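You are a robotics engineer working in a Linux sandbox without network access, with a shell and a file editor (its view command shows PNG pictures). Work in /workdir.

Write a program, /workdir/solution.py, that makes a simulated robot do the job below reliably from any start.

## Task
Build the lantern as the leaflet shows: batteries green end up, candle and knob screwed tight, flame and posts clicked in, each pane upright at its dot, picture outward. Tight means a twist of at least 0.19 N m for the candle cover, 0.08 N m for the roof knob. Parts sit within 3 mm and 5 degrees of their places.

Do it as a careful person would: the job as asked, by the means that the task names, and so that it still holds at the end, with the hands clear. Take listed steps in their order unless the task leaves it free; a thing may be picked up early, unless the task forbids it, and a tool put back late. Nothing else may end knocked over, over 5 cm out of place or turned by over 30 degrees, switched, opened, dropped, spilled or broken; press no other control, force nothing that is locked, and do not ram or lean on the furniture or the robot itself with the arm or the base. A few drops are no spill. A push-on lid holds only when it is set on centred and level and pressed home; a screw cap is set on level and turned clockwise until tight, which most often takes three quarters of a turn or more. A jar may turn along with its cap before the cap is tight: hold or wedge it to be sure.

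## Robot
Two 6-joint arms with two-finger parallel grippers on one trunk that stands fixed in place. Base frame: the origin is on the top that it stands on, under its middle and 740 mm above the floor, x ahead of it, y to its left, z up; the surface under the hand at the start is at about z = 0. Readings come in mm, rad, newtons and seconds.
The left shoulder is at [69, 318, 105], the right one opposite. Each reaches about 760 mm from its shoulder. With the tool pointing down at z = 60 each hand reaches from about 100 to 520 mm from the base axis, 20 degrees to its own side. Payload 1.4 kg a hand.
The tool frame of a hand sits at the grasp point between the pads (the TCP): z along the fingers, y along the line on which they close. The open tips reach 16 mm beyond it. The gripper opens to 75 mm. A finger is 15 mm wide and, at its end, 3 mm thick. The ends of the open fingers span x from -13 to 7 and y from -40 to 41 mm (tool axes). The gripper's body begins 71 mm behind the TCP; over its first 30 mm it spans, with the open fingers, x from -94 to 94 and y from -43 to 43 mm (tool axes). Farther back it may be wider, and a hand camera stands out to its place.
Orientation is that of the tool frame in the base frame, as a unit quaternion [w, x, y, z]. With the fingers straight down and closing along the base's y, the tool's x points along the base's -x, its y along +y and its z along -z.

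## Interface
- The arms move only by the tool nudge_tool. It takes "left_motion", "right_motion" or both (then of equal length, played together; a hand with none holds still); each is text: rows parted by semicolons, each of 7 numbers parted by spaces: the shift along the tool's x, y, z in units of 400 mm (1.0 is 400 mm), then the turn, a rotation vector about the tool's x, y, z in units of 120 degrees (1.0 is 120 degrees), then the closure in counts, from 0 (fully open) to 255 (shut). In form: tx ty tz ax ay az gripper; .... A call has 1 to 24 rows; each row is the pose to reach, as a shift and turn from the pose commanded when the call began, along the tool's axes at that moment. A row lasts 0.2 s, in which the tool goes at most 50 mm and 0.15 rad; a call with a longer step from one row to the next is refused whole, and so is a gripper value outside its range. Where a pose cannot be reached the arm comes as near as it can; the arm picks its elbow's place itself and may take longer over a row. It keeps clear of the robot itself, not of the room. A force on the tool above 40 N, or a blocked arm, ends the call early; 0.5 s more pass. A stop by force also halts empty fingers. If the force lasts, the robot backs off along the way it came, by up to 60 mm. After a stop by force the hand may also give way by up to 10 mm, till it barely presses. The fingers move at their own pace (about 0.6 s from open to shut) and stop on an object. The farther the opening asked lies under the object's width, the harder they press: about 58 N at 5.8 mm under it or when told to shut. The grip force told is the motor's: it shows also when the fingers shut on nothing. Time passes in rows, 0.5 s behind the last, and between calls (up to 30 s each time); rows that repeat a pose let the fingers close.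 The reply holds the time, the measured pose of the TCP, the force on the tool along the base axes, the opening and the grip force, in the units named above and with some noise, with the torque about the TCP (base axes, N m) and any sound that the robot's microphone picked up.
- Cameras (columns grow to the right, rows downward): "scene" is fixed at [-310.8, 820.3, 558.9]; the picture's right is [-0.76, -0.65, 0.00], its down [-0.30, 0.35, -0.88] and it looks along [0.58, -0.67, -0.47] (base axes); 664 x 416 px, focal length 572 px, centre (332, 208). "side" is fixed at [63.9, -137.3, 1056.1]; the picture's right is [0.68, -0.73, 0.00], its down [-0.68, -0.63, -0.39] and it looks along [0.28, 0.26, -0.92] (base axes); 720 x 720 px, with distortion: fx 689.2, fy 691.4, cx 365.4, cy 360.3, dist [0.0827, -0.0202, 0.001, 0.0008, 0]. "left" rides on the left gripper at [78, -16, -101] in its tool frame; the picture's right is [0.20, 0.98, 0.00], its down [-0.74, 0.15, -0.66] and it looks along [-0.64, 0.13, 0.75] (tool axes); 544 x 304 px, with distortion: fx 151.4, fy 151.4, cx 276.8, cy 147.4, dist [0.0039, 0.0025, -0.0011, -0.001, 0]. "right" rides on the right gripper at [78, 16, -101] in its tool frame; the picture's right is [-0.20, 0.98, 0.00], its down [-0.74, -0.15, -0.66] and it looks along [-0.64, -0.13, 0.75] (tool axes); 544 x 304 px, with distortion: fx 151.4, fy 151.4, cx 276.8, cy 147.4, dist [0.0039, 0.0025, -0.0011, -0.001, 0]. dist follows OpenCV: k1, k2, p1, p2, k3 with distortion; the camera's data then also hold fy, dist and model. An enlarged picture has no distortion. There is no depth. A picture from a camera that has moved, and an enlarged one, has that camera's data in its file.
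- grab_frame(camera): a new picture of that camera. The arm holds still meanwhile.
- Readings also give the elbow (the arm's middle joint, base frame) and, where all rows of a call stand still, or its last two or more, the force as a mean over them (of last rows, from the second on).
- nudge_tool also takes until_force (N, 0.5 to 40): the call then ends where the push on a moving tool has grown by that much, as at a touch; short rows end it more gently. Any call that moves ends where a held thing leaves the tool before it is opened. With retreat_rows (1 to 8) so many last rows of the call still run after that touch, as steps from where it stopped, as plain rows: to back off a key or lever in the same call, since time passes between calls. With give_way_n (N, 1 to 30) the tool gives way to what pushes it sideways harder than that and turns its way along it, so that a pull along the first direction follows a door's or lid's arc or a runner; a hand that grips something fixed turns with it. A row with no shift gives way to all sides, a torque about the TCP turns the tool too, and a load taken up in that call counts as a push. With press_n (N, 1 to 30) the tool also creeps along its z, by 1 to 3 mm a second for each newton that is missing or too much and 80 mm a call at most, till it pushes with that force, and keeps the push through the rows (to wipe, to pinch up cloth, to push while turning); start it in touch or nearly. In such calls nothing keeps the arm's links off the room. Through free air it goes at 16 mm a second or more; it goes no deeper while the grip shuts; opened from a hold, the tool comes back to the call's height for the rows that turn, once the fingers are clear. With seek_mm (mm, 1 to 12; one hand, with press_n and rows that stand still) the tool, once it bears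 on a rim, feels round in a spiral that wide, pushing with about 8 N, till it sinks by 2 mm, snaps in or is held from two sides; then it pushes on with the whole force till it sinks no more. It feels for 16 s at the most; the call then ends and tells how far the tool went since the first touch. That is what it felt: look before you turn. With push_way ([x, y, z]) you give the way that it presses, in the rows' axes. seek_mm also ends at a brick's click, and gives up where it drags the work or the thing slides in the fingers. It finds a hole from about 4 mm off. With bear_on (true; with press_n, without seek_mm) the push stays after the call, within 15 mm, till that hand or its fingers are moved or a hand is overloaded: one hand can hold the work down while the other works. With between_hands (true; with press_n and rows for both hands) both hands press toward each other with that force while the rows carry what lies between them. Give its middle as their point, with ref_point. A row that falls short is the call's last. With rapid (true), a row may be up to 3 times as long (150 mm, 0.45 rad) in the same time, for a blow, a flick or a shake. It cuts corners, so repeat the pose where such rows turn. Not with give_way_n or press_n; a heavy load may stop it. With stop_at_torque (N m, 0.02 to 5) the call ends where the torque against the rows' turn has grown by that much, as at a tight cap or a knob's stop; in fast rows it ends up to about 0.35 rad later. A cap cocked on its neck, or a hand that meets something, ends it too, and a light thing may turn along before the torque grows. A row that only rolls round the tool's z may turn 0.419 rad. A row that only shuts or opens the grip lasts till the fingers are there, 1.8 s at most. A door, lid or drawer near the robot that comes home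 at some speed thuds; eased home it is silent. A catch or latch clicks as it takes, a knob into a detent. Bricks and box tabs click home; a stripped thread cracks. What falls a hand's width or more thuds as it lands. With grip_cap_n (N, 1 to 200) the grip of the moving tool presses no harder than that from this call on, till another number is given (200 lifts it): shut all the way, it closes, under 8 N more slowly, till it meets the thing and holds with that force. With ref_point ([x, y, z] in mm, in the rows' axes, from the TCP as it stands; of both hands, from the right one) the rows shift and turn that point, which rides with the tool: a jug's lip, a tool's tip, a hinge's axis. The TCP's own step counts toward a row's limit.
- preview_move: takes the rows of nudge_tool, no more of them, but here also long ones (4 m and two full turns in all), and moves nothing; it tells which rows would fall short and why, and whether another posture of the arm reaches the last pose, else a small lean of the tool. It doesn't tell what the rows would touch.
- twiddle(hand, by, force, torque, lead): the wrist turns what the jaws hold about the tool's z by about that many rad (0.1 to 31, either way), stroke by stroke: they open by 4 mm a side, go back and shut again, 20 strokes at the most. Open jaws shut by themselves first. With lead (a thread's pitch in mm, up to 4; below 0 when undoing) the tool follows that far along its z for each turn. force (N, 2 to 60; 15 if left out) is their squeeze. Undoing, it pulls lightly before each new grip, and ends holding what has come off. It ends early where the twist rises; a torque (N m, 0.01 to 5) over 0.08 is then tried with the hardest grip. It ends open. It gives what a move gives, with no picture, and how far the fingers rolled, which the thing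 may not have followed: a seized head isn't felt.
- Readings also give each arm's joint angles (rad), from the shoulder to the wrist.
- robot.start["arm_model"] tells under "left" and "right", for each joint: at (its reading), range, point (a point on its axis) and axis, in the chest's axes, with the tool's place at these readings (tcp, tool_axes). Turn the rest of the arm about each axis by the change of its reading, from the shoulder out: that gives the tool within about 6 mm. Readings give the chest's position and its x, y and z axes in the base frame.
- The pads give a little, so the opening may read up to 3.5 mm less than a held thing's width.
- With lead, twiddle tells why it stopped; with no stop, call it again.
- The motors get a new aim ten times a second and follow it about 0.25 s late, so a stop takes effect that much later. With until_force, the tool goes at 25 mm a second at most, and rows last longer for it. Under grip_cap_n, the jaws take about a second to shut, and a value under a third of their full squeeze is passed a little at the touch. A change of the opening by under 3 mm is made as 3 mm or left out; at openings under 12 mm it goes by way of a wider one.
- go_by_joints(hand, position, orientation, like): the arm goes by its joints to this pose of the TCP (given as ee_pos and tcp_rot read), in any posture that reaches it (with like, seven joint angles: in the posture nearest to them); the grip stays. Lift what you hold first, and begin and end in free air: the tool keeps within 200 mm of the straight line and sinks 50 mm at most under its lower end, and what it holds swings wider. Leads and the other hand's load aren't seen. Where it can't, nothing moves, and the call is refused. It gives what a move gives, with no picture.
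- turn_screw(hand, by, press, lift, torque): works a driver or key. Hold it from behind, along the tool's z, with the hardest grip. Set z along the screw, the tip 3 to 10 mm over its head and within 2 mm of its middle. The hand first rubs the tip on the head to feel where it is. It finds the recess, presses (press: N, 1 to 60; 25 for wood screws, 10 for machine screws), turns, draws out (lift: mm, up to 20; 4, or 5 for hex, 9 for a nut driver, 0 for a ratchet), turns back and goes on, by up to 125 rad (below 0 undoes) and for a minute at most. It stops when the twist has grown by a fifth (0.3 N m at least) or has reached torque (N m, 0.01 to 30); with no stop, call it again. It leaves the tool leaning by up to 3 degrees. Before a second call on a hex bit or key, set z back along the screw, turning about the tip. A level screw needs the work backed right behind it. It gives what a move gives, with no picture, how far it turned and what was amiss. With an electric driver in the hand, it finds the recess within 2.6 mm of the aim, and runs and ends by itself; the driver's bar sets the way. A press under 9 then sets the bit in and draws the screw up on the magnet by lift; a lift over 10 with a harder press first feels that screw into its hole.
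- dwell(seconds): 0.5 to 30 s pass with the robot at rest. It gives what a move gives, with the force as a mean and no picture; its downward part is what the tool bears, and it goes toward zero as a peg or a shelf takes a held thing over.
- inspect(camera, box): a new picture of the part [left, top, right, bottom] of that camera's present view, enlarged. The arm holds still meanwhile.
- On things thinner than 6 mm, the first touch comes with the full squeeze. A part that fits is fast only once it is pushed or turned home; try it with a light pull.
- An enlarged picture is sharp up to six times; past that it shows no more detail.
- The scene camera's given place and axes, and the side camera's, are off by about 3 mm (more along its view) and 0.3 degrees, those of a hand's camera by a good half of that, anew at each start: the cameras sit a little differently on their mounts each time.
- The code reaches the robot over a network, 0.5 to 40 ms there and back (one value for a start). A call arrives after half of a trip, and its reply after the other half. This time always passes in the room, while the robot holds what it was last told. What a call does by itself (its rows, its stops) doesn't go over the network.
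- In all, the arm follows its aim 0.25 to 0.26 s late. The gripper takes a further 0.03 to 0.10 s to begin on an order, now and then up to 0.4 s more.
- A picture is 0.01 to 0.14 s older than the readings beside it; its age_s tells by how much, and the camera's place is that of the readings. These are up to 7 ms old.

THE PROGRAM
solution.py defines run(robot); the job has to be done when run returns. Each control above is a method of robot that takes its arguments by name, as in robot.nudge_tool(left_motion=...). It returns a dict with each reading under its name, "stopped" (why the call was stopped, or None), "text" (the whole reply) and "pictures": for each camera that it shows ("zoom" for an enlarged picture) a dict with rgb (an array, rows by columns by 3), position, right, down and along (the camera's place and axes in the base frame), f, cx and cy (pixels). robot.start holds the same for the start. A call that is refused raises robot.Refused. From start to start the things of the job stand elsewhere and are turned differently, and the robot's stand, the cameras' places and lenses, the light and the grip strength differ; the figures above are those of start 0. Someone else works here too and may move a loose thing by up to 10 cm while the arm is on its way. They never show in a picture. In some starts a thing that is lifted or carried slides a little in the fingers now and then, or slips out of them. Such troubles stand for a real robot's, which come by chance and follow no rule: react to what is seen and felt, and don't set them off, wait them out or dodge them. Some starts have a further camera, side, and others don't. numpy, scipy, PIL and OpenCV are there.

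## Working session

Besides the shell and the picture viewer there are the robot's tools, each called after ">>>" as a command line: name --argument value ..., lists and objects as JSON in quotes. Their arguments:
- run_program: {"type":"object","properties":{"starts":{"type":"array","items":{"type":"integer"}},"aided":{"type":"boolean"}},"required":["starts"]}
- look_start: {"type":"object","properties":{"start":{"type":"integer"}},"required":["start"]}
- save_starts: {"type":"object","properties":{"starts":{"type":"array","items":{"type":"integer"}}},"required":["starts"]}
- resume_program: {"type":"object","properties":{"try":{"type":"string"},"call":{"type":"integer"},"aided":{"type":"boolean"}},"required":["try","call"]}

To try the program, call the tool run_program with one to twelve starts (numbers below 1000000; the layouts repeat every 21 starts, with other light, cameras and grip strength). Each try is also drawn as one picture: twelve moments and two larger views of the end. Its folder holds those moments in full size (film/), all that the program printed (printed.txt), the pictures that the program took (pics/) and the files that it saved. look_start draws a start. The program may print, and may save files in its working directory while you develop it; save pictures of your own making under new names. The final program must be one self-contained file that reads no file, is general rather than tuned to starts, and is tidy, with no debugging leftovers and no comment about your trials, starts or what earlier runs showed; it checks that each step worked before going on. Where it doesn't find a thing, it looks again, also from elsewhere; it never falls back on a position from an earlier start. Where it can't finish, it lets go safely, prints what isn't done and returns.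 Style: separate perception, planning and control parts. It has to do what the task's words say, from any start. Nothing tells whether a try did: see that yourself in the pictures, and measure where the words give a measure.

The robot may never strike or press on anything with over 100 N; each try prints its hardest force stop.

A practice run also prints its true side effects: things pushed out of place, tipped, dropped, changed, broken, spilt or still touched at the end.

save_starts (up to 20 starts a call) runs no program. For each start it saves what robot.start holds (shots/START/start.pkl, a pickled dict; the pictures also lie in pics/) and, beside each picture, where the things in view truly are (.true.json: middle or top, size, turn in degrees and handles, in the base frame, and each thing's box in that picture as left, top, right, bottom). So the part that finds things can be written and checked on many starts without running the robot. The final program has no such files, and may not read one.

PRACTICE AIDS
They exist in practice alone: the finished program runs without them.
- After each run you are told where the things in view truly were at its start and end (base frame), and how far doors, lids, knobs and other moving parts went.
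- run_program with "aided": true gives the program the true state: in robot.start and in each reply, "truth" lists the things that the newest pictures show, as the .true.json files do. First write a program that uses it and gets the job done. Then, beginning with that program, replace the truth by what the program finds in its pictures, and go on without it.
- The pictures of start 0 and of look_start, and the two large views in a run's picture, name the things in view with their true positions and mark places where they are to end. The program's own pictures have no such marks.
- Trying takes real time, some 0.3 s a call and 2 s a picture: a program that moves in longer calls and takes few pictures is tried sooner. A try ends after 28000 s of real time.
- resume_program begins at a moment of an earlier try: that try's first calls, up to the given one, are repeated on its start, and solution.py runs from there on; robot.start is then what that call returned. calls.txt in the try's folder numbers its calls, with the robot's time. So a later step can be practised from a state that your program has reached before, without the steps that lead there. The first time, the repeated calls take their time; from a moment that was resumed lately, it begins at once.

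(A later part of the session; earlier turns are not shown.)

```bash
cd /workdir && cat src/h_find.py
```

```text
# ============================================================================
# Perception: finding things
# ============================================================================

def lying(kind, roll=0.0):
    """A kind on its side, with its middle over the origin."""
    T = turn_y(math.pi / 2) @ turn_z(roll) @ shift(0, 0, -kind.middle[2])
    return shift(0, 0, -apply(T, kind.points)[:, 2].min()) @ T


def on_axis(*heights):
    return np.outer(heights, UP)


class Quarry:
    """How to look for a kind: how many there are, the material that some of its points show, the pitch
    of the search, how it may rest at first and after a fall, and the parts (kind, pose) that it holds."""

    def __init__(self, count, material, keys, pitch, rests=(shift(),), falls=(), load=(), lean=0.002, rise=0.15):
        self.count, self.material, self.keys, self.pitch = count, MATERIAL_INDEX[material], keys, pitch
        self.rests, self.falls, self.load, self.lean, self.rise = list(rests), list(falls), list(load), lean, rise


PANE_SLOTS = {"green": (60, -40), "blue": (-60, 40), "pink": (-60, -40), "yellow": (60, 40)}
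QUARRIES = {
    BASE: Quarry(1, "brown", ring(55, BASE_TOP, count=8), 6),
    ROOF: Quarry(1, "slate", ring(38, 28, count=6), 6),
    FRAME: Quarry(1, "brown", ring(55, 8, count=8), 6, [shift(z=18)], [shift()]),
    COVER: Quarry(1, "wax", on_axis(31, 50), 5, falls=[lying(COVER)]),
    PANE_RACK: Quarry(1, "wood", ring(45, 14, count=8), 9, load=[(PANES[c], shift(x, y, 5)) for c, (x, y) in PANE_SLOTS.items()]),
    POST_RACK: Quarry(1, "wood", ring(22, 19, count=6), 5, load=[(POST, shift(x, 0, 19)) for x in (-78, -26, 26, 78)]),
    BATTERY: Quarry(3, "lime", on_axis(44), 2.5, falls=[lying(BATTERY), shift(z=5)]),
    FLAME: Quarry(1, "orange", on_axis(17), 2.5, [lying(FLAME), shift(z=8)], lean=0.03, rise=3),
    KNOB: Quarry(1, "red", on_axis(18), 3, [shift(z=6)], [lying(KNOB)], rise=8),
    BAR: Quarry(0, "wood", ring(15, 17, count=4), 7),
    POST: Quarry(0, "brown", on_axis(25, 50, 75, 100), 3.5, [], [lying(POST)]),
}
LANDMARKS = (BASE, ROOF, FRAME, COVER, PANE_RACK, POST_RACK)
TABLE_RANGE = ((20, 550), (-660, 660))
TABLE_SPOTS = box_corners(range(60, 540, 30), range(-630, 631, 30), (10,))
LEAFLET_SPOTS = box_corners(range(470, 690, 6), range(-450, 450, 6), (0,))
LEAFLET_REST = turn_z(-math.pi / 2) @ turn_x(-0.425)


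class Colours:
    """For each material, how much each pixel of a picture is like it."""

    def __init__(self, view):
        self.view, self.tones = view, view.tones(cv2.GaussianBlur(view.rgb, (0, 0), 1.0))
        self.maps, self.sighted = {}, []

    def at(self, material, points):
        """The likeness at points in the camera's frame; NaN out of view."""
        if material not in self.maps:
            self.maps[material] = np.pad(likeness(self.tones, material, 2.5), 1, constant_values=np.nan)
        view, depth = self.view, np.maximum(points[..., 2], 1e-3)
        u, v = (np.clip(points[..., k] / depth * view.focal[k] + view.centre[k] + 1.5, 0, size + 1).astype(np.int32)
                for k, size in enumerate((view.width, view.height)))
        return self.maps[material][v, u]


def probes(parts, eye, step):
    """Pairs of points just inside and outside the outlines of parts (kind, pose), and the materials inside."""
    rows = []
    for kind, T in parts:
        E = kind.shape.edges(apply(inverse(T), eye))
        E = E[E[:, 10] == 0]
        rows.append(np.column_stack([apply(T, E[:, :3]), E[:, 3:6] @ T[:3, :3].T, E[:, 6:9] @ T[:3, :3].T, E[:, 9]]))
    E = np.vstack(rows)
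    E = E[::1 + len(E) // 120]
    sight = unit(E[:, :3] - eye)
    out = unit(np.cross(E[:, 3:6], sight))
    out *= -np.sign((out * E[:, 6:9]).sum(1))[:, None] * step
    bodies = [(shift(*-eye) @ T, kind.shape.solids, -0.35) for kind, T in parts]
    rim = ~hidden(E[:, :3] + out - eye + (300 if len(parts) == 1 else 0) * sight, bodies)
    return E[rim, :3] - out[rim], E[rim, :3] + out[rim], E[rim, 9].astype(int)


def hunches(colours, eye, parts, spots, pitch, span):
    """For each spot on the table: how well the outlines of parts fit there at best, and at which yaw."""
    reach = max(np.linalg.norm(apply(T, kind.points)[:, :2], axis=1).max() for kind, T in parts)
    yaws = np.linspace(0, span, int(span * reach / pitch / 1.5) + 1, endpoint=False)
    scores = np.zeros((len(spots), len(yaws)))
    cells = np.unique(np.round(unit(spots - eye[:3, 3]) * 3), axis=0, return_inverse=True)[1].ravel()
    for cell in range(cells.max() + 1):
        some = np.flatnonzero(cells == cell)
        middle = spots[some].mean(0)
        origins = apply(inverse(eye), spots[some]).astype(np.float32)[:, None]
        step = max(0.7 * pitch, 2 * norm(middle - eye[:3, 3]) / colours.view.focal[0])
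        for k, yaw in enumerate(yaws):
            inner, outer, materials = probes([(kind, turn_z(yaw) @ T) for kind, T in parts], eye[:3, 3] - middle, step)
            for material in np.unique(materials):
                a, b = (colours.at(material, origins + (side[materials == material] @ eye[:3, :3]).astype(np.float32))
                        for side in (inner, outer))
                scores[some, k] += np.nan_to_num((a - b) / (a + b + 0.25), nan=0.1).clip(-0.1, 0.55).sum(1) / len(materials) / 0.55
    return scores.max(1), yaws[scores.argmax(1)]


class Finder:
    """Searches undistorted pictures for things, enters them in the belief and keeps count of their sightings."""

    def __init__(self, belief, eyes):
        self.belief, self.eyes = belief, eyes
        self.paper, self.covered = np.zeros(len(LEAFLET_SPOTS)), np.zeros(len(TABLE_SPOTS))
        self.settled = False

    # ---- what is known

    def loose(self, kind=None):
        """The things that stand on the table by themselves, the surest first."""
        things = [t for t in self.belief.things if t.parent is None and t.kind in QUARRIES and kind in (None, t.kind) and not t.lost]
        return sorted(things, key=lambda t: -self.merit(t))

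    def merit(self, thing):
        return sum(np.clip(quality - 0.42, -0.15, 0.5) * min(count / 30, 1) for _, quality, count in thing.sightings)

    def sure(self, thing):
        """Whether a thing has shown well from different sides."""
        eyes = np.array([eye for eye, quality, _ in thing.sightings if quality > 0.56]).reshape(-1, 3)
        rays = unit(eyes - apply(self.belief.frame(thing), thing.kind.middle))
        return len(rays) > 1 and (rays @ rays.T).min() < 0.96 and self.merit(thing) > 0.55

    def missing(self):
        return [kind for kind, quarry in QUARRIES.items() if sum(self.sure(t) for t in self.loose(kind)) < quarry.count]

    def overlaps(self, thing, share=0.3):
        """Whether a better known thing takes up the same room."""
        points = apply(self.belief.frame(thing), 0.7 * thing.kind.points + 0.3 * thing.kind.middle)
        for other in self.belief.things:
            root, alike = root_of(other), other.kind is thing.kind
            if root is not thing and not root.lost and root.parent is None and (self.merit(root) >= self.merit(thing) if alike else root.kind in LANDMARKS and self.sure(root)):
                local = apply(inverse(self.belief.frame(other)), points)
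                depth = np.min([solid.distance(local) for solid in other.kind.shape.solids], axis=0)
                if (depth < (9 if alike else -1)).mean() > share:
                    return True
        return False

    # ---- sighting known things

    def fit(self, colours, things):
        """Fits things, with all that they carry. Gives the fit, its gain, and for each thing its quality and its count of edges."""
        parts = [t for t in self.belief.things if root_of(t) in things]
        fit, K = self.eyes.fit(colours.view, parts)
        counts = np.array([[count * (root_of(t) is thing) for t, count in zip(parts, fit.counts)] for thing in things])
        plausible = fit.x @ fit.x < 24 + 5 * len(parts)
        return fit, K, plausible * (counts @ fit.quality) / np.maximum(counts.sum(1), 14), counts.sum(1)

    def note(self, colours, thing, quality, count):
        thing.sightings.append((self.eyes.eye(colours.view.camera)[:3, 3], quality, count))
        trace("sight", thing.kind.name, round(quality, 2), count, self.belief.frame(thing)[:3, 3])
        if quality >= 0.5:
            for part in self.belief.family(thing):
                colours.sighted.append(part)
                if quality > 0.6 and root_of(part).kind is not BASE or len(self.belief.family(thing)) == 1:
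                    self.orient(colours, part)

    def sight(self, colours, thing, least):
        """Fits one thing to a picture and notes how well it showed. Tells whether that was this well."""
        fit, K, (quality,), (count,) = self.fit(colours, [thing])
        if count < 14 * len(fit.counts) or quality < least and not thing.sightings:
            return False
        if quality >= least:
            beyond_doubt = thing.kind in LANDMARKS and quality > 0.72 and count > 60 and fit.x @ fit.x < 12 + 4 * len(fit.counts)
            self.eyes.accept(fit, K, None if beyond_doubt else self.belief.family(thing))
        self.note(colours, thing, quality, count)
        return quality >= least

    def in_view(self, colours, thing):
        parts = self.belief.family(thing)
        points = np.vstack([apply(self.belief.frame(t), t.kind.points[::3]) for t in parts])
        local = apply(inverse(self.eyes.eye(colours.view.camera)), points)
        return (colours.view.inside(colours.view.project(local)) & self.eyes.sees(colours.view.camera, points, parts)).mean() > 0.25

    def take_bearings(self, colours):
        """Corrects the camera's pose by the known landmarks that agree with each other; gives these."""
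        things = [t for t in self.loose() if t.kind in LANDMARKS and self.merit(t) > 0.2 and self.in_view(colours, t)]
        while things:
            fit, K, quality, counts = self.fit(colours, things)
            trace("bearings", "", [t.kind.name for t in things], quality * 100, counts, round(float(fit.x @ fit.x), 1))
            if quality.min() > 0.52 and np.dot(quality - 0.45, counts) > 18:
                self.eyes.accept(fit, K)
                for sighting in zip(things, quality, counts):
                    self.note(colours, *sighting)
                break
            del things[quality.argmin()]
        return things

    def orient(self, colours, thing):
        """Turns the base by its dots, the frame by its stand and a pane by its picture, where the outline cannot tell."""
        camera, T = colours.view.camera, self.belief.frame(thing)
        back = inverse(self.eyes.eye(camera))
        if thing.kind is BASE:
            dots = apply(T, [(x * DOT_REACH, y * DOT_REACH, BASE_TOP) for x, y in SIDES.values()])
            for k, colour in enumerate(SIDES):
                thing.votes += np.roll(np.nan_to_num(colours.at(MATERIAL_INDEX[colour], apply(back, dots))), -k)
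        elif thing.kind is FRAME:
            for k in (0, 1):
                ledges = apply(T @ turn_z(k * math.pi / 2), box_corners(range(-24, 25, 12), (-70, 70), (-14,)))
                thing.votes[k] += np.nansum(colours.at(MATERIAL_INDEX["wood"], apply(back, ledges[self.eyes.sees(camera, ledges)])))
        elif thing.kind in PANES.values():
            side = unit(apply(inverse(back @ T), vec(0, 0, 0)) - thing.kind.middle)[1]
            face = apply(T, box_corners(range(-30, 31, 5), (math.copysign(1.5, side),), range(24, 90, 5)))
            pixels = colours.view.project(apply(back, face[self.eyes.sees(camera, face, [thing])]))
            hues = sample(colours.tones, pixels[colours.view.inside(pixels)])[:, 1:]
            if abs(side) > 0.3 and len(hues) > 150:
                variety = np.mean(np.linalg.norm(hues - np.median(hues, axis=0), axis=1) > 0.3)
                trace("face", thing.kind.name, round(side, 2), round(variety, 2))
                thing.votes[0 if (variety > 0.2) == (side < 0) else 2] += abs(side)
        k = int(thing.votes.argmax())
        self.belief.turn(thing, k * math.pi / 2)
        thing.votes = np.roll(thing.votes, -k)

    # ---- searching

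    def explained(self, colours, kind, keys):
        """Which sets of key points show something of the same colour that has been sighted in this picture."""
        back = inverse(self.eyes.eye(colours.view.camera))
        bodies = [(back @ self.belief.frame(t), t.kind.shape.solids, 2.0) for t in colours.sighted
                  if t in self.belief.things and QUARRIES[kind].material in t.kind.shape.samples[:, 18:]]
        return hidden(3 * apply(back, keys.reshape(-1, 3)), bodies).reshape(keys.shape[:2]).mean(1) > 0.6

    def candidates(self, colours, kind, load, outline, rests):
        """The likeliest poses of a kind with its load, within an outline (x and y ranges), the best first."""
        quarry, eye = QUARRIES[kind], self.eyes.eye(colours.view.camera)
        spots = box_corners(*(np.arange(low, high, quarry.pitch) for low, high in outline), (0,))
        found = []
        for rest in rests:
            level = abs(rest[2, 2]) > 0.999
            keys = apply(rest, quarry.keys)
            keys = keys if level else (keys * UP)[:1]
            like = np.nan_to_num(colours.at(quarry.material, apply(inverse(eye), spots[:, None] + keys)), nan=0.1).mean(1)
            likely = np.argsort(-like)[:min(3000, (like > 0.12).sum())]
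            likely = likely[~self.explained(colours, kind, spots[likely, None] + keys)]
            if len(likely):
                folds = 1 if not level or any(k in PANES.values() for k, _ in load) else 4 if kind is BASE else kind.folds or np.inf
                parts = [(k, rest @ T) for k, T in [(kind, shift())] + load]
                scores, yaws = hunches(colours, eye, parts, spots[likely], quarry.pitch, 2 * math.pi / folds)
                found += [(score, standing(*spot, yaw) @ rest) for score, spot, yaw in zip(scores, spots[likely], yaws) if score > 0.3]
        best = []
        for score, T in sorted(found, key=lambda pair: -pair[0]):
            if all(norm(T[:3, 3] - other[:3, 3]) > max(4 * quarry.pitch, 0.4 * kind.radius) for other in best):
                best.append(T)
                trace("hunch", kind.name, round(score, 2), T[:3, 3])
                if len(best) > quarry.count + 1:
                    break
        return best

    def try_at(self, colours, thing, T):
        """Puts a thing where a camera seems to show it, as unsure as that camera's pose is. Tells whether it fits there."""
        belief, quarry, middle = self.belief, QUARRIES[thing.kind], apply(T, thing.kind.middle)
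        camera = belief.cameras[colours.view.camera]
        if self.explained(colours, thing.kind, apply(T, quarry.keys)[None])[0]:
            return False
        belief.put(thing, T, spreads(300, quarry.rise, quarry.lean, 1), axes=shift(*middle))
        ray = along(middle - belief.frame(camera)[:3, 3], middle)
        belief.pin(thing, camera, ray, vec(0.7 * quarry.pitch, 0.7 * quarry.pitch, *[np.inf] * 4))
        reach = np.linalg.norm((apply(T, thing.kind.points) - middle)[:, :2], axis=1).max()
        belief.pin(thing, camera, shift(*middle), vec(*[np.inf] * 5, min(quarry.pitch / reach, 0.25)))
        return not self.overlaps(thing) and self.sight(colours, thing, 0.58)

    def discover(self, colours, kind):
        """Enters the things of a kind that a picture shows."""
        belief, quarry = self.belief, QUARRIES[kind]
        for T in self.candidates(colours, kind, quarry.load, TABLE_RANGE, quarry.rests):
            thing = belief.add(kind, T, spreads())
            for part, local in quarry.load:
                lean = vec(0.6, 0.6, 0.3, 0.02, 0.02, 0.02) if part is POST else vec(0.6, 0.6, 0.3, 0.05, 0.003, 0.008)
                belief.add(part, T @ local, lean, thing, T @ local).votes[0] = 0.7
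            if not self.try_at(colours, thing, T):
                belief.drop(thing)

    def relocate(self, colours, thing, reach):
        """Searches a picture for a lost thing, this far round its last place."""
        belief, quarry, last = self.belief, QUARRIES[thing.kind], self.belief.frame(thing)
        load = [(t.kind, inverse(last) @ belief.frame(t)) for t in belief.family(thing)[1:]]
        outline = [(max(c - reach, low - 80), min(c + reach, high + 80)) for c, (low, high) in zip(last[:2, 3], TABLE_RANGE)]
        for T in self.candidates(colours, thing.kind, load, outline, quarry.rests + quarry.falls):
            for k in range(4 if thing.kind is BASE else 1):
                before = belief.snapshot()
                thing.sightings, thing.votes = [], np.zeros(4)
                if self.try_at(colours, thing, T @ turn_z(k * math.pi / 2)):
                    thing.lost = False
                    return
                belief.restore(before)

    def take_grey(self, view):
        """Learns the colour that the table top has for a camera."""
        points = box_corners(range(60, 540, 10), range(-400, 500, 10), (0,))
        pixels = view.project(apply(inverse(self.eyes.eye(view.camera)), points[self.eyes.sees(view.camera, points)]))
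        lens = self.eyes.lenses[view.camera]
        lens.table = np.vstack([lens.table, sample(view.rgb, pixels[view.inside(pixels)])])
        if len(lens.table) > 30:
            view.grey = lens.grey = np.log(np.median(lens.table, axis=0) + 8)

    def scan(self, view, reach=0.0):
        """Takes in one picture: sights what is known, gives up what does not show, and searches for what is wanted."""
        if not self.settled:
            self.take_grey(view)
        colours, eye = Colours(view), self.eyes.eye(view.camera)
        done = self.take_bearings(colours)
        for group in (LANDMARKS, [kind for kind in QUARRIES if kind not in LANDMARKS]):
            for thing in self.loose():
                if thing.kind in group and thing not in done and self.in_view(colours, thing):
                    unreal = not self.sight(colours, thing, 0.5) and self.merit(thing) < 0.08
                    if self.settled:
                        thing.lost = unreal and thing.kind is not BAR
                    elif unreal or self.overlaps(thing):
                        self.belief.drop(thing)
            for kind in group:
                if not self.settled and (kind in self.missing() or kind is BAR):
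                    self.discover(colours, kind)
        for thing in self.belief.things:
            if thing.lost and reach:
                self.relocate(colours, thing, reach)
        if not self.settled:
            self.paper += hunches(colours, eye, [(LEAFLET, LEAFLET_REST)], LEAFLET_SPOTS, 14, 0)[0]
        self.covered += self.eyes.sees(view.camera, TABLE_SPOTS) * np.minimum(450 / np.linalg.norm(TABLE_SPOTS - eye[:3, 3], axis=1), 1) ** 2

    def rest(self, thing):
        """Takes in that a small thing rests on the table, on a bar or in one, whichever is nearest."""
        belief, T = self.belief, self.belief.frame(thing)
        middle = apply(T, thing.kind.middle)
        on_bar = any(BAR.shape.solids[0].distance(apply(inverse(belief.frame(bar)), middle * (1, 1, 0) + UP * 8)) < 0 for bar in self.loose(BAR))
        if thing.kind is KNOB and tilt_of(T) < 0.5:
            belief.put(thing, standing(*T[:2, 3], 17 * on_bar), spreads(2.5, 0.4, 0.004, 0.01))
        elif thing.kind is FLAME and tilt_of(T) > 0.7 and not on_bar:
            belief.put(thing, standing(*middle[:2], 0, math.atan2(T[1, 2], T[0, 2])) @ lying(FLAME), spreads(2, 0.4, 0.04, 0.06), axes=shift(*middle))
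        elif thing.kind is FRAME and T[2, 3] > 9:
            stands = [t for t in belief.things if t.kind is STAND] or [belief.add(STAND, shift(), spreads())]
            belief.put(stands[0], flattened(T), spreads(1, 0.1, 0.002, 0.01))

    def settle(self):
        """Ends the survey: keeps the best of each kind, and sets up the obstacles round the kit."""
        belief = self.belief
        for kind, quarry in QUARRIES.items():
            for k, thing in enumerate(self.loose(kind)):
                if self.merit(thing) < 0.3 or self.overlaps(thing, 0.04) if kind is BAR else k >= quarry.count:
                    belief.drop(thing)
        for thing in self.loose():
            self.rest(thing)
        ys = np.concatenate([apply(belief.frame(t), t.kind.corners)[:, 1] for t in self.loose() if t.kind is not BAR])
        low, high = ys.min(), ys.max()
        among = (LEAFLET_SPOTS[:, 1] > low) & (LEAFLET_SPOTS[:, 1] < high)
        sheet = apply(shift(*LEAFLET_SPOTS[np.argmax(self.paper * among)]) @ LEAFLET_REST, LEAFLET.corners * (1.04, 1, 1.02))
        belief.fixtures = FIXTURES + [Solid(np.vstack([sheet - (10, 0, 0), sheet * (0, 1, 1) + (720, 0, 0)]))]
        for edge, way in ((low, -1), (high, 1)):
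            belief.fixtures += [Solid(box_corners((130, 720), (edge + way * gap, way * 1500), (0, top))) for gap, top in ((45, 45), (140, 230))]
        self.settled = True
```

```bash
cd /workdir && cat src/i_plan.py
```

```text
# ============================================================================
# Planning: room to move, routes, grips and viewpoints
# ============================================================================

REST = vec(0.0, -0.75, 1.75, 1.1, 0.0, 0.0)

# Read postures of the left arm from which its camera overlooks the table; the right arm's are their mirror images.
SURVEY = np.array([(-0.4, -0.6, 1.8, 1.3, 0.3, -1.2), (-0.9, 0.1, 1.2, 1.2, 0.2, -1.7), (0.1, -0.1, 1.4, 1.3, -0.1, -1.5),
                   (0.7, 0.2, 0.7, 1.3, -0.1, -1.7), (1.4, -0.5, 2.0, 1.2, 0.8, -1.7)])


class Room:
    """The obstacles for one arm, as now believed, with the hand at some opening and perhaps carrying something."""

    FAR = 45.0

    def __init__(self, belief, hand, opening=None, load=None, ignore=(), other=None, extra=()):
        """load is (kind, pose in the tool's frame); other holds postures of the other arm (default: as it stands)."""
        self.foot = belief.foot(hand)
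        self.error = belief.joint_error(hand)
        held = belief.held(hand)
        if load is None and held is not None and held not in ignore:
            load = held.kind, held.local
        self.tool_balls = self.filled(hand, belief.opening[hand] if opening is None else opening, load)
        bodies = [(np.eye(4), solid) for solid in belief.fixtures] + list(extra)
        for thing in belief.things:
            if thing not in ignore and thing.parent not in HANDS:
                bodies += [(belief.frame(thing), solid) for solid in thing.kind.shape.solids]
        self.bodies = []
        for T, solid in bodies:
            corners = apply(T, solid.corners)
            self.bodies.append((solid.planes @ inverse(T), corners.min(0), corners.max(0)))
        mate = OTHER[hand]
        other = belief.posture(mate)[None] if other is None else np.reshape(other, (-1, 6))
        carried = belief.held(mate)
        balls = self.filled(mate, belief.opening[mate], carried and (carried.kind, carried.local))
        centres, radii = arm_balls(belief.foot(mate), other, balls)
        self.mate = centres.reshape(-1, 3), np.tile(radii, len(other))
        if len(other):
            self.mate = self.coarse(*self.mate)

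    @staticmethod
    def filled(hand, opening, load):
        balls = hand_balls(hand, opening)
        if load:
            points = apply(load[1], load[0].points)
            balls = np.vstack([np.column_stack([points, np.ones(len(points))]), balls])
        return balls

    @staticmethod
    def coarse(centres, radii):
        """Fewer, larger balls in place of the small ones."""
        small = radii < 14
        cells = np.unique(np.round(centres[small] / 24), axis=0) * 24
        return np.vstack([cells, centres[~small]]), np.concatenate([np.full(len(cells), 20.0), radii[~small]])

    def slack(self, Q):
        """How far postures stay inside the joints' ranges."""
        read = Q - self.error
        return np.nan_to_num(np.minimum(read - JOINT_LOW, JOINT_HIGH - read).min(-1), nan=-9.0)

    def clearance(self, Q, floor=1.0):
        """For a stack of postures: the least distance to anything, up to FAR; that to the table counts times floor."""
        Q = np.reshape(Q, (-1, 6))
        centres, radii = arm_balls(self.foot, Q, self.tool_balls)
        fixed = len(LINK_BALLS[0]) + 1
        points, radii = centres[:, :-fixed].reshape(-1, 3), np.tile(radii[:-fixed], len(Q))
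        gaps = np.minimum(self.gaps(points, radii), (points[:, 2] - radii) * floor).reshape(len(Q), -1)
        gaps[:, 1 - len(LINK_BALLS[1]):] *= 3
        least, folded = gaps.min(1), Q[:, 2] > 1.4
        if folded.any():
            least[folded] = np.minimum(least[folded], self.own_gap(Q[folded]))
        return least

    def own_gap(self, Q):
        """How far the hand stays from its own shoulder and upper arm, as the robot's guard reckons it from its readings."""
        centres, radii = arm_balls(self.foot, Q - self.error, self.tool_balls)
        own, tool = len(LINK_BALLS[0]) + len(LINK_BALLS[1]), len(self.tool_balls)
        gaps = np.linalg.norm(centres[:, :tool, None] - centres[:, None, -own:], axis=-1) - radii[:tool, None] - radii[-own:]
        return gaps.min((1, 2)) + 3

    def gaps(self, points, radii):
        """For each ball: the distance to the nearest body or to the other arm, up to FAR."""
        gaps, reach = np.full(len(points), self.FAR), radii + self.FAR
        top, bottom = points + reach[:, None], points - reach[:, None]
        extent = bottom.min(0), top.max(0)
        for planes, low, high in self.bodies:
            if (extent[0] < high).all() and (extent[1] > low).all():
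                near = np.flatnonzero((bottom[:, 2] < high[2]) & (bottom[:, 0] < high[0]) & (top[:, 0] > low[0]))
                near = near[(bottom[near, 1] < high[1]) & (top[near, 1] > low[1])]
                if len(near):
                    gaps[near] = np.minimum(gaps[near], (points[near] @ planes[:, :3].T + planes[:, 3]).max(1) - radii[near])
        others, sizes = self.mate
        near = ((others + sizes[:, None] > extent[0]) & (others - sizes[:, None] < extent[1])).all(1)
        if near.any():
            gaps = np.minimum(gaps, (cdist(points, others[near]) - sizes[near]).min(1) - radii - 10)
        return gaps


TRAVEL = vec(380, 380, 330, 230, 170, 110)


def travel(a, b):
    """About how far the hand goes between postures."""
    return np.linalg.norm((a - b) * TRAVEL, axis=-1)


def route(room, start, goal, margin=26.0):
    """Postures from start to goal whose straight joins keep clear; None if there are none."""
    ends = np.array([start, goal])
    floor = 0.36
    tight = room.clearance(ends, floor)

    def clear(Q):
        need = np.minimum(margin, (np.minimum(0.7 * tight, tight) - 1 + 0.16 * travel(Q[:, None], ends)).min(1))
        return room.clearance(Q, floor) >= need

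    def joined(a, b):
        Q = np.linspace(a, b, int(travel(a, b) / 14) + 3)[1:-1]
        return clear(Q[len(Q) // 8::4]).all() and clear(Q).all()

    if joined(start, goal):
        return ends
    rng = np.random.default_rng(0)
    lifts = [vec(0, -up, -bend, 0.6 * bend, 0, 0) for up in (0.12, 0.25, 0.45, 0.7) for bend in (-0.5 * up, 0, 0.7 * up)]
    nodes = [q + lift for q in (start, goal, (start + goal) / 2) for lift in lifts]
    nodes += [np.concatenate([q[:1], REST[1:4], q[4:]]) for q in ends]
    for spread in (0.0, 0.15, 0.35, 0.7):
        drawn = [nodes[k] + spread * rng.standard_normal(6) for k in rng.integers(len(nodes), size=50 if spread else 0)]
        drawn += [q + 0.4 * spread * rng.standard_normal(6) for q in ends for _ in range(12 if spread else 0)]
        Q = np.clip(nodes + drawn, JOINT_LOW + room.error + 0.03, JOINT_HIGH + room.error - 0.03)
        Q = np.vstack([ends, Q[clear(Q)]])
        cost, known = travel(Q[:, None], Q) + 40, set()
        for _ in range(260):
            distance, before = dijkstra(cost, indices=0, return_predecessors=True)
            if not np.isfinite(distance[1]):
                break
            path = [1]
            while path[0]:
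                path.insert(0, before[path[0]])
            steps = [step for step in zip(path, path[1:]) if step not in known]
            if not steps:
                return Q[path]
            if joined(*Q[list(steps[0])]):
                known.add(steps[0])
            else:
                cost[steps[0]] = cost[steps[0][::-1]] = 0
    return None


def grip_pose(point, bite, tilt):
    """The tool's pose in a part's frame; a positive tilt takes the camera's side down."""
    return shift(*point) @ turn_y(-tilt) @ DOWNWARD @ shift(*-pad_point(bite))


def grips_of(kind):
    """All grips of a kind, as poses of the tool in its frame, leaving out those that its symmetry gives."""
    sides = (0, math.pi) if kind.folds == 1 else (0,)
    return [turn_z(side) @ grip_pose(point, bite, tilt * DEG) for side in sides for point, bite in kind.holds for tilt in kind.tilts]


def likenesses(kind):
    """The turns about its z that leave a kind alike."""
    count = kind.folds or 24
    return turns(2, np.arange(count) * 2 * math.pi / count)


def levelled(kind, T):
    """The same pose, but with a lying round thing rolled so that its y is level."""
    return along(T[:3, 2], T[:3, 3], UP) if kind.folds == 0 and tilt_of(T) > 0.7 else T


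def raised(foot, tools, heights, straight=16.0):
    """Tool poses higher up; close to the arm's foot they slant away from it beyond the straight part."""
    tools, heights = np.array(tools), np.asarray(heights, float)[..., None]
    out, across = (tools[..., :3, 3] - foot[:3, 3]) * (1, 1, 0), tools[..., :3, 1]
    slant = unit(out) * np.clip((130 - np.linalg.norm(out, axis=-1, keepdims=True)) / 80, 0, 0.7)
    slant -= across * (slant * across).sum(-1, keepdims=True)
    tools[..., :3, 3] += heights * UP + np.maximum(heights - straight, 0) * slant
    return tools


RISKY = 25.0


def rate(room, tools, straight, lift=0.0, least=1.5):
    """The cost of working at each tool pose: the tool has to rise so far straight up, and to the lift with a lean at most.

    A pose with a little less room than the least is RISKY: a last resort.
    """
    shape, top = np.shape(tools)[:-2], raised(room.foot, tools, np.maximum(lift, straight), straight)
    stack = np.array([postures(room.foot, shift(0, 0, share * straight) @ tools) for share in (0, 0.5, 1)])
    slack = room.slack(stack).min(0)
    cost = np.full(len(slack), np.inf)
    able = np.flatnonzero((slack > 0.05) & (stack[:, :, 2].min(0) > 0.5))
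    if len(able):
        Q, above = stack[0, able], eased_postures(room.foot, top.reshape(-1, 4, 4)[able], room.error)
        gap = np.where(room.slack(above) > 0.02, room.clearance(Q), -np.inf)
        free = gap > least - 2
        if free.any():
            gap[free] = np.minimum(gap[free], room.clearance(above[free]))
        comfort = 2 * np.maximum(1 - slack[able] / 0.25, 0) ** 2 + np.maximum(1 - room.slack(above) / 0.25, 0) ** 2
        comfort += 0.25 * Q[:, 4] ** 2 + 0.08 * Q[:, 5] ** 2 + 1.5 * np.maximum(1.1 - Q[:, 2], 0) ** 2
        comfort += 2 * np.maximum(1 - (stack[:, able, 2].min(0) - 0.5) / 0.25, 0) ** 2
        comfort += 3 * np.maximum(1 - (gap - least) / 9, 0) ** 2 + (gap < least) * (RISKY + 8 * (least - gap.clip(-9, 9)))
        cost[able] = np.where(gap > least - 2, comfort, np.inf)
    return cost.reshape(shape)


VIEW_POSTURES = np.random.default_rng(2).uniform((-1.9, -1.1, 0.6, -1.35, -1.25, -1.8), (1.9, 1.3, 2.7, 1.35, 1.25, 1.8), (70000, 6))


def viewpoint(eyes, hand, points, wish, room, screens=((), ()), ignore=(), margin=30.0):
    """A posture from which a hand's camera sees the points; wish(offsets of the eye) gives the cost of each place.

    screens holds further balls that block the view.
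    """
    belief, lens = eyes.belief, eyes.lenses[hand]
    now = belief.posture(hand)
    Q = np.vstack([now, VIEW_POSTURES])
    mount = inverse(belief.frame(hand)) @ eyes.eye(hand)
    cameras = link_frames(room.foot, Q)[-1] @ mount
    middle = np.mean(points, axis=0)
    local = np.einsum("nji,nj->ni", cameras[:, :3, :3], middle - cameras[:, :3, 3])
    cost = wish(cameras[:, :3, 3] - middle) + travel(Q, now) / 900 + 0.8 * (1 - unit(local)[:, 2]) + 0.25
    cost[0] -= 0.45
    order = np.flatnonzero(lens.inside(lens.project(local), 35))
    order = order[np.argsort(cost[order])[:900]]
    own = [(inverse(mount) @ shift(0, side * FULL_OPENING / 2, 0), FINGER_KINDS[side].shape.solids, 9.0) for side in (-1, 1)]
    order = order[~hidden(local[order], own + [(inverse(mount), PALM, 12.0)])]
    things = [(belief.frame(t), t.kind.shape.solids) for t in belief.things if t.parent not in HANDS and t not in ignore]
    for point in points:
        bodies = [(shift(*-point) @ T, solids, 1.0) for T, solids in things]
        balls = np.reshape(screens[0], (-1, 3)) - point, np.asarray(screens[1], float)
        cost[order] += 3.0 / len(points) * hidden(cameras[order, :3, 3] - point, bodies, balls)
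    order = order[np.argsort(cost[order])]
    for at in range(0, len(order), 60):
        batch = order[at:at + 60]
        free = room.clearance(Q[batch]) >= margin
        if free.any():
            return Q[batch[free][0]]
    return None


class Seat:
    """Where a part belongs: its pose on a parent (None is the table), and how it is made fast there.

    mouths are the heights over that pose at which it enters an opening, the highest first, and play is how
    well it has to be aimed at them; marks are the things that show where the seat is; twist, in N m, and
    pitch are for a thread.
    """

    def __init__(self, kind, parent, local, mouths=(0.0,), play=1.0, marks=(), clicks=False, twist=0.0, pitch=0.0, name=None):
        self.kind, self.name, self.parent, self.local = kind, name or kind.name, parent, local
        self.mouths, self.play, self.marks = mouths, play, list(marks)
        self.clicks, self.twist, self.pitch = clicks, twist, pitch
        self.occupant, self.fast = None, False

    def place(self, belief):
        return belief.frame(self.parent) @ self.local


def open_for(kind):
    return min(kind.width + 18, FULL_OPENING)


def release_for(kind):
    return min(kind.width + 9, FULL_OPENING)


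def hover_for(kind, T, tools):
    """How far above these tool poses the fingertips are clear of a thing at T."""
    return np.maximum(apply(T, kind.points)[:, 2].max() - tools[..., 2, 3] + 30, 36)


SKEWS = (0, -15, 15, -30, 30, -42, 42, -52, 52, -60, 60, -66, 66)


def gripping(kind, T, skews=(0,)):
    """The tool's poses on a thing at T, by its likenesses and its grips; a lying round thing may also be met askew."""
    level, ways, grips = levelled(kind, T), likenesses(kind), np.array(grips_of(kind))
    if level is T:
        return T @ ways[:, None] @ grips
    hold = apply(level, kind.holds[0][0])
    return np.array([about(hold, turn_z(skew * DEG)) @ level @ way @ grips for skew in skews for way in ways[::len(ways) // 2]])


def grasp_costs(belief, hand, thing, tools):
    """The cost of coming down on a thing at these tool poses, and the opening for it: an unusual one only where room is short."""
    lift, usual, trials = hover_for(thing.kind, belief.frame(thing), tools), open_for(thing.kind), []
    for opening in (usual, release_for(thing.kind), min(usual + 7, FULL_OPENING)):
        trials.append((rate(Room(belief, hand, opening, other=REST), tools, 16, lift), opening))
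        if trials[-1][0].min() < RISKY:
            break
    return min(trials, key=lambda trial: trial[0].min())


def pick_costs(belief, hand, thing, skews=(0,)):
    """For each grip of a thing: the least cost of taking it so, and that grip as the thing now stands."""
    T = belief.frame(thing)
    tools = gripping(thing.kind, T, skews)
    cost = grasp_costs(belief, hand, thing, tools)[0] + 12 * np.abs(tools[..., :3, 1] @ T[:3, 2])
    return cost.min(0), inverse(T) @ tools[cost.argmin(0), np.arange(cost.shape[1])]


def place_costs(room, kind, grips, places, height):
    """For places (any leading axes), likenesses and grips: the cost of lowering the thing from that height."""
    turned = np.asarray(places)[..., None, None, :, :] @ likenesses(kind)[:, None]
    tools = turned @ np.array(grips)
    lever = tools[..., :2, 3] - tools[..., :2, :3] @ WRIST_TO_TCP - turned[..., :2, 3]
    return rate(room, tools, height + 7, max(height + 14, 36)) + 0.6 * (lever ** 2).sum(-1) / 150 ** 2


def seat_costs(belief, hand, thing, seat):
    """For each grip of a thing: the least cost of seating it so."""
    kind = thing.kind
    room = Room(belief, hand, release_for(kind), ignore=[thing], other=REST)
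    return place_costs(room, kind, grips_of(kind), seat.place(belief), seat.mouths[0]).min(0)


def plan_transfer(belief, thing, seat):
    """The best way to bring a thing to its seat in one grip: cost, hand and grip."""
    plans = []
    for hand in HANDS:
        cost, grips = pick_costs(belief, hand, thing)
        if np.isfinite(cost).any():
            cost = cost + seat_costs(belief, hand, thing, seat)
        plans.append((cost.min(), hand, grips[cost.argmin()]))
    return min(plans, key=lambda plan: plan[0])


def plan_regrip(belief, thing):
    """The best way to take hold of a thing where it is: cost, hand and grip."""
    plans = [(cost.min(), hand, grips[cost.argmin()]) for hand in HANDS for cost, grips in [pick_costs(belief, hand, thing)]]
    return min(plans, key=lambda plan: plan[0])


def free_spots(belief, area, radius, ignore, pitch):
    """Places on the table, inside the area's outline, with a free circle of this radius."""
    low, high = area.corners.min(0), area.corners.max(0)
    spots = np.array([(x, y, 0) for x in np.arange(low[0], high[0], pitch) for y in np.arange(low[1], high[1], pitch)])
    spots = spots[area.distance(spots) <= 0]
    room = Room(belief, "left", ignore=ignore, other=REST)
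    disc = np.vstack([ring(share * radius, z, count=int(share * radius / 2) + 1) for share in (0, 0.35, 0.7, 1) for z in (7, 22)])
    points = (spots[:, None] + disc).reshape(-1, 3)
    return spots[room.gaps(points, np.zeros(len(points))).reshape(len(spots), -1).min(1) > 8]


def plan_stopover(belief, thing, seat, area):
    """The best way to set a thing down elsewhere on the table so that a second grip seats it: cost, hand, grip and place."""
    kind, T = thing.kind, belief.frame(thing)
    lying = tilt_of(T) > 0.7
    attitude = turn_y(math.pi / 2) if lying else np.eye(4)
    attitude = shift(0, 0, 0.3 - apply(attitude, kind.points)[:, 2].min()) @ attitude @ shift(0, 0, -kind.middle[2] * lying)
    spots = free_spots(belief, area, max(kind.radius, 25) + 10, [thing], 45)
    yaws = np.arange(0, 360 if lying else 360 // (kind.folds or 360), 30) * DEG
    places = np.array([standing(x, y, 0, yaw) @ attitude for x, y, _ in spots for yaw in yaws])
    if not len(places):
        return np.inf, None, None, None
    tools = np.array([gripping(kind, place) for place in places])
    firsts, onward = [], np.full(len(places), np.inf)
    for hand in HANDS:
        (taking, grips), seating = pick_costs(belief, hand, thing, SKEWS), seat_costs(belief, hand, thing, seat)
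        useful = np.isfinite(taking) | np.isfinite(seating)
        there = np.full((len(places), len(useful)), np.inf)
        if useful.any():
            some = tools[:, ::1 + tools.shape[1] // 10, useful]
            there[:, useful] = rate(Room(belief, hand, open_for(kind), ignore=[thing], other=REST), some, 16, 40).min(1)
        firsts.append((hand, grips, there + taking))
        onward = np.minimum(onward, (there + seating).min(1))
    plans = []
    for hand, grips, cost in firsts:
        k, g = np.unravel_index((cost + onward[:, None]).argmin(), cost.shape)
        plans.append((cost[k, g] + onward[k], hand, grips[g], places[k]))
    return min(plans, key=lambda plan: plan[0])


def slide_path(start, goal):
    """Poses of the lantern on its way over the table: first shifted, then turned."""
    move, turn = goal[:3, 3] - start[:3, 3], wrap(yaw_of(goal) - yaw_of(start))
    shifts = [shift(*share * move) @ start for share in np.linspace(0, 1, int(norm(move) / 9) + 2)]
    return np.array(shifts + [shifts[-1] @ turn_z(a) for a in np.linspace(0, turn, int(abs(turn) / 0.08) + 2)[1:]])


def plan_lantern(belief, base, thing, seat, area):
    """The best pose to slide the lantern to so that a thing can be seated in one grip: cost and pose."""
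    kind, B = thing.kind, belief.frame(base)
    parts = [t for t in belief.things if root_of(t) is base]
    spots = free_spots(belief, area, BASE.radius + 4, parts, 15)
    spots = spots[np.argsort(np.linalg.norm(spots - B[:3, 3], axis=1))]
    spots = spots[np.unique(np.round((spots - B[:3, 3]) / 45), axis=0, return_index=True)[1]]
    goals = [standing(x, y, 0, yaw_of(B) + a * DEG) for x, y, _ in spots for a in range(-165, 181, 15)]
    goals += [shift(x, y) @ B @ turn_z(a * DEG) for x in (-40, 0, 40) for y in (-40, 0, 40) for a in (-30, -15, 0, 15, 30)]
    goals = np.array([G for G in goals if norm(G[:3, 3] - B[:3, 3]) < 170])
    effort = np.array([0.5 + d / 90 + 0.25 * a for d, a in (gap_between(B, G) for G in goals)])
    cost = np.full(len(goals), np.inf)
    for hand in HANDS:
        taking = pick_costs(belief, hand, thing)[0]
        best = np.flatnonzero(np.isfinite(taking))
        if len(best):
            room = Room(belief, hand, release_for(kind), ignore=parts + [thing], other=REST)
            there = place_costs(room, kind, np.array(grips_of(kind))[best], goals @ inverse(B) @ seat.place(belief), seat.mouths[0])
            cost = np.minimum(cost, (there.min(1) + taking[best]).min(1))
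    room, before, plans = Room(belief, "left", ignore=parts, other=REST), base.local, [(np.inf, None)]
    rim = np.vstack([apply(turn_z(k * math.pi / 2), [(x, 70, z) for x in range(-70, 70, 7) for z in (7, 22)]) for k in range(4)])
    for k in np.argsort(cost + effort)[:150]:
        if len(plans) > 6 or cost[k] + effort[k] >= min(plan[0] for plan in plans):
            break
        points = np.vstack([apply(T, rim) for T in slide_path(B, goals[k])])
        gaps = room.gaps(points, np.zeros(len(points))).reshape(-1, len(rim)).min(1)
        if gaps.min() >= min(9, gaps[0] - 1):
            base.local = goals[k]
            plans.append((plan_transfer(belief, thing, seat)[0] + effort[k], goals[k]))
            base.local = before
    return min(plans, key=lambda plan: plan[0])


def plan_slide(belief, base, handles, goal):
    """The grip that slides the lantern farthest toward a pose: hand, handle, grip and the lantern's poses on the way."""
    path = slide_path(belief.frame(base), goal)
    motions = path @ inverse(path[0])
    parts = [t for t in belief.things if root_of(t) is base]
    plans = [(np.inf, None, None, None, None)]
    for hand, handle in itertools.product(HANDS, handles):
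        T, opening = belief.frame(handle), open_for(handle.kind)
        tools = gripping(handle.kind, T).reshape(-1, 4, 4)
        lift = hover_for(handle.kind, T, tools)
        first = rate(Room(belief, hand, opening, other=REST), tools, 16, lift) + 2 * (1 + tools[:, 2, 2])
        room = Room(belief, hand, opening, ignore=parts, other=REST)
        for k in np.argsort(first)[:12]:
            if np.isfinite(first[k]):
                costs = rate(room, motions @ tools[k], 16, lift[k])
                count = int(np.argmin(np.append(costs < 4, False)))
                if count > 2:
                    cost = first[k] + costs[count - 1] + (count < len(path)) * (3 + 6 * (1 - count / len(path)))
                    plans.append((cost, hand, handle, inverse(T) @ tools[k], path[:count]))
    return min(plans, key=lambda plan: plan[0])[1:]
```

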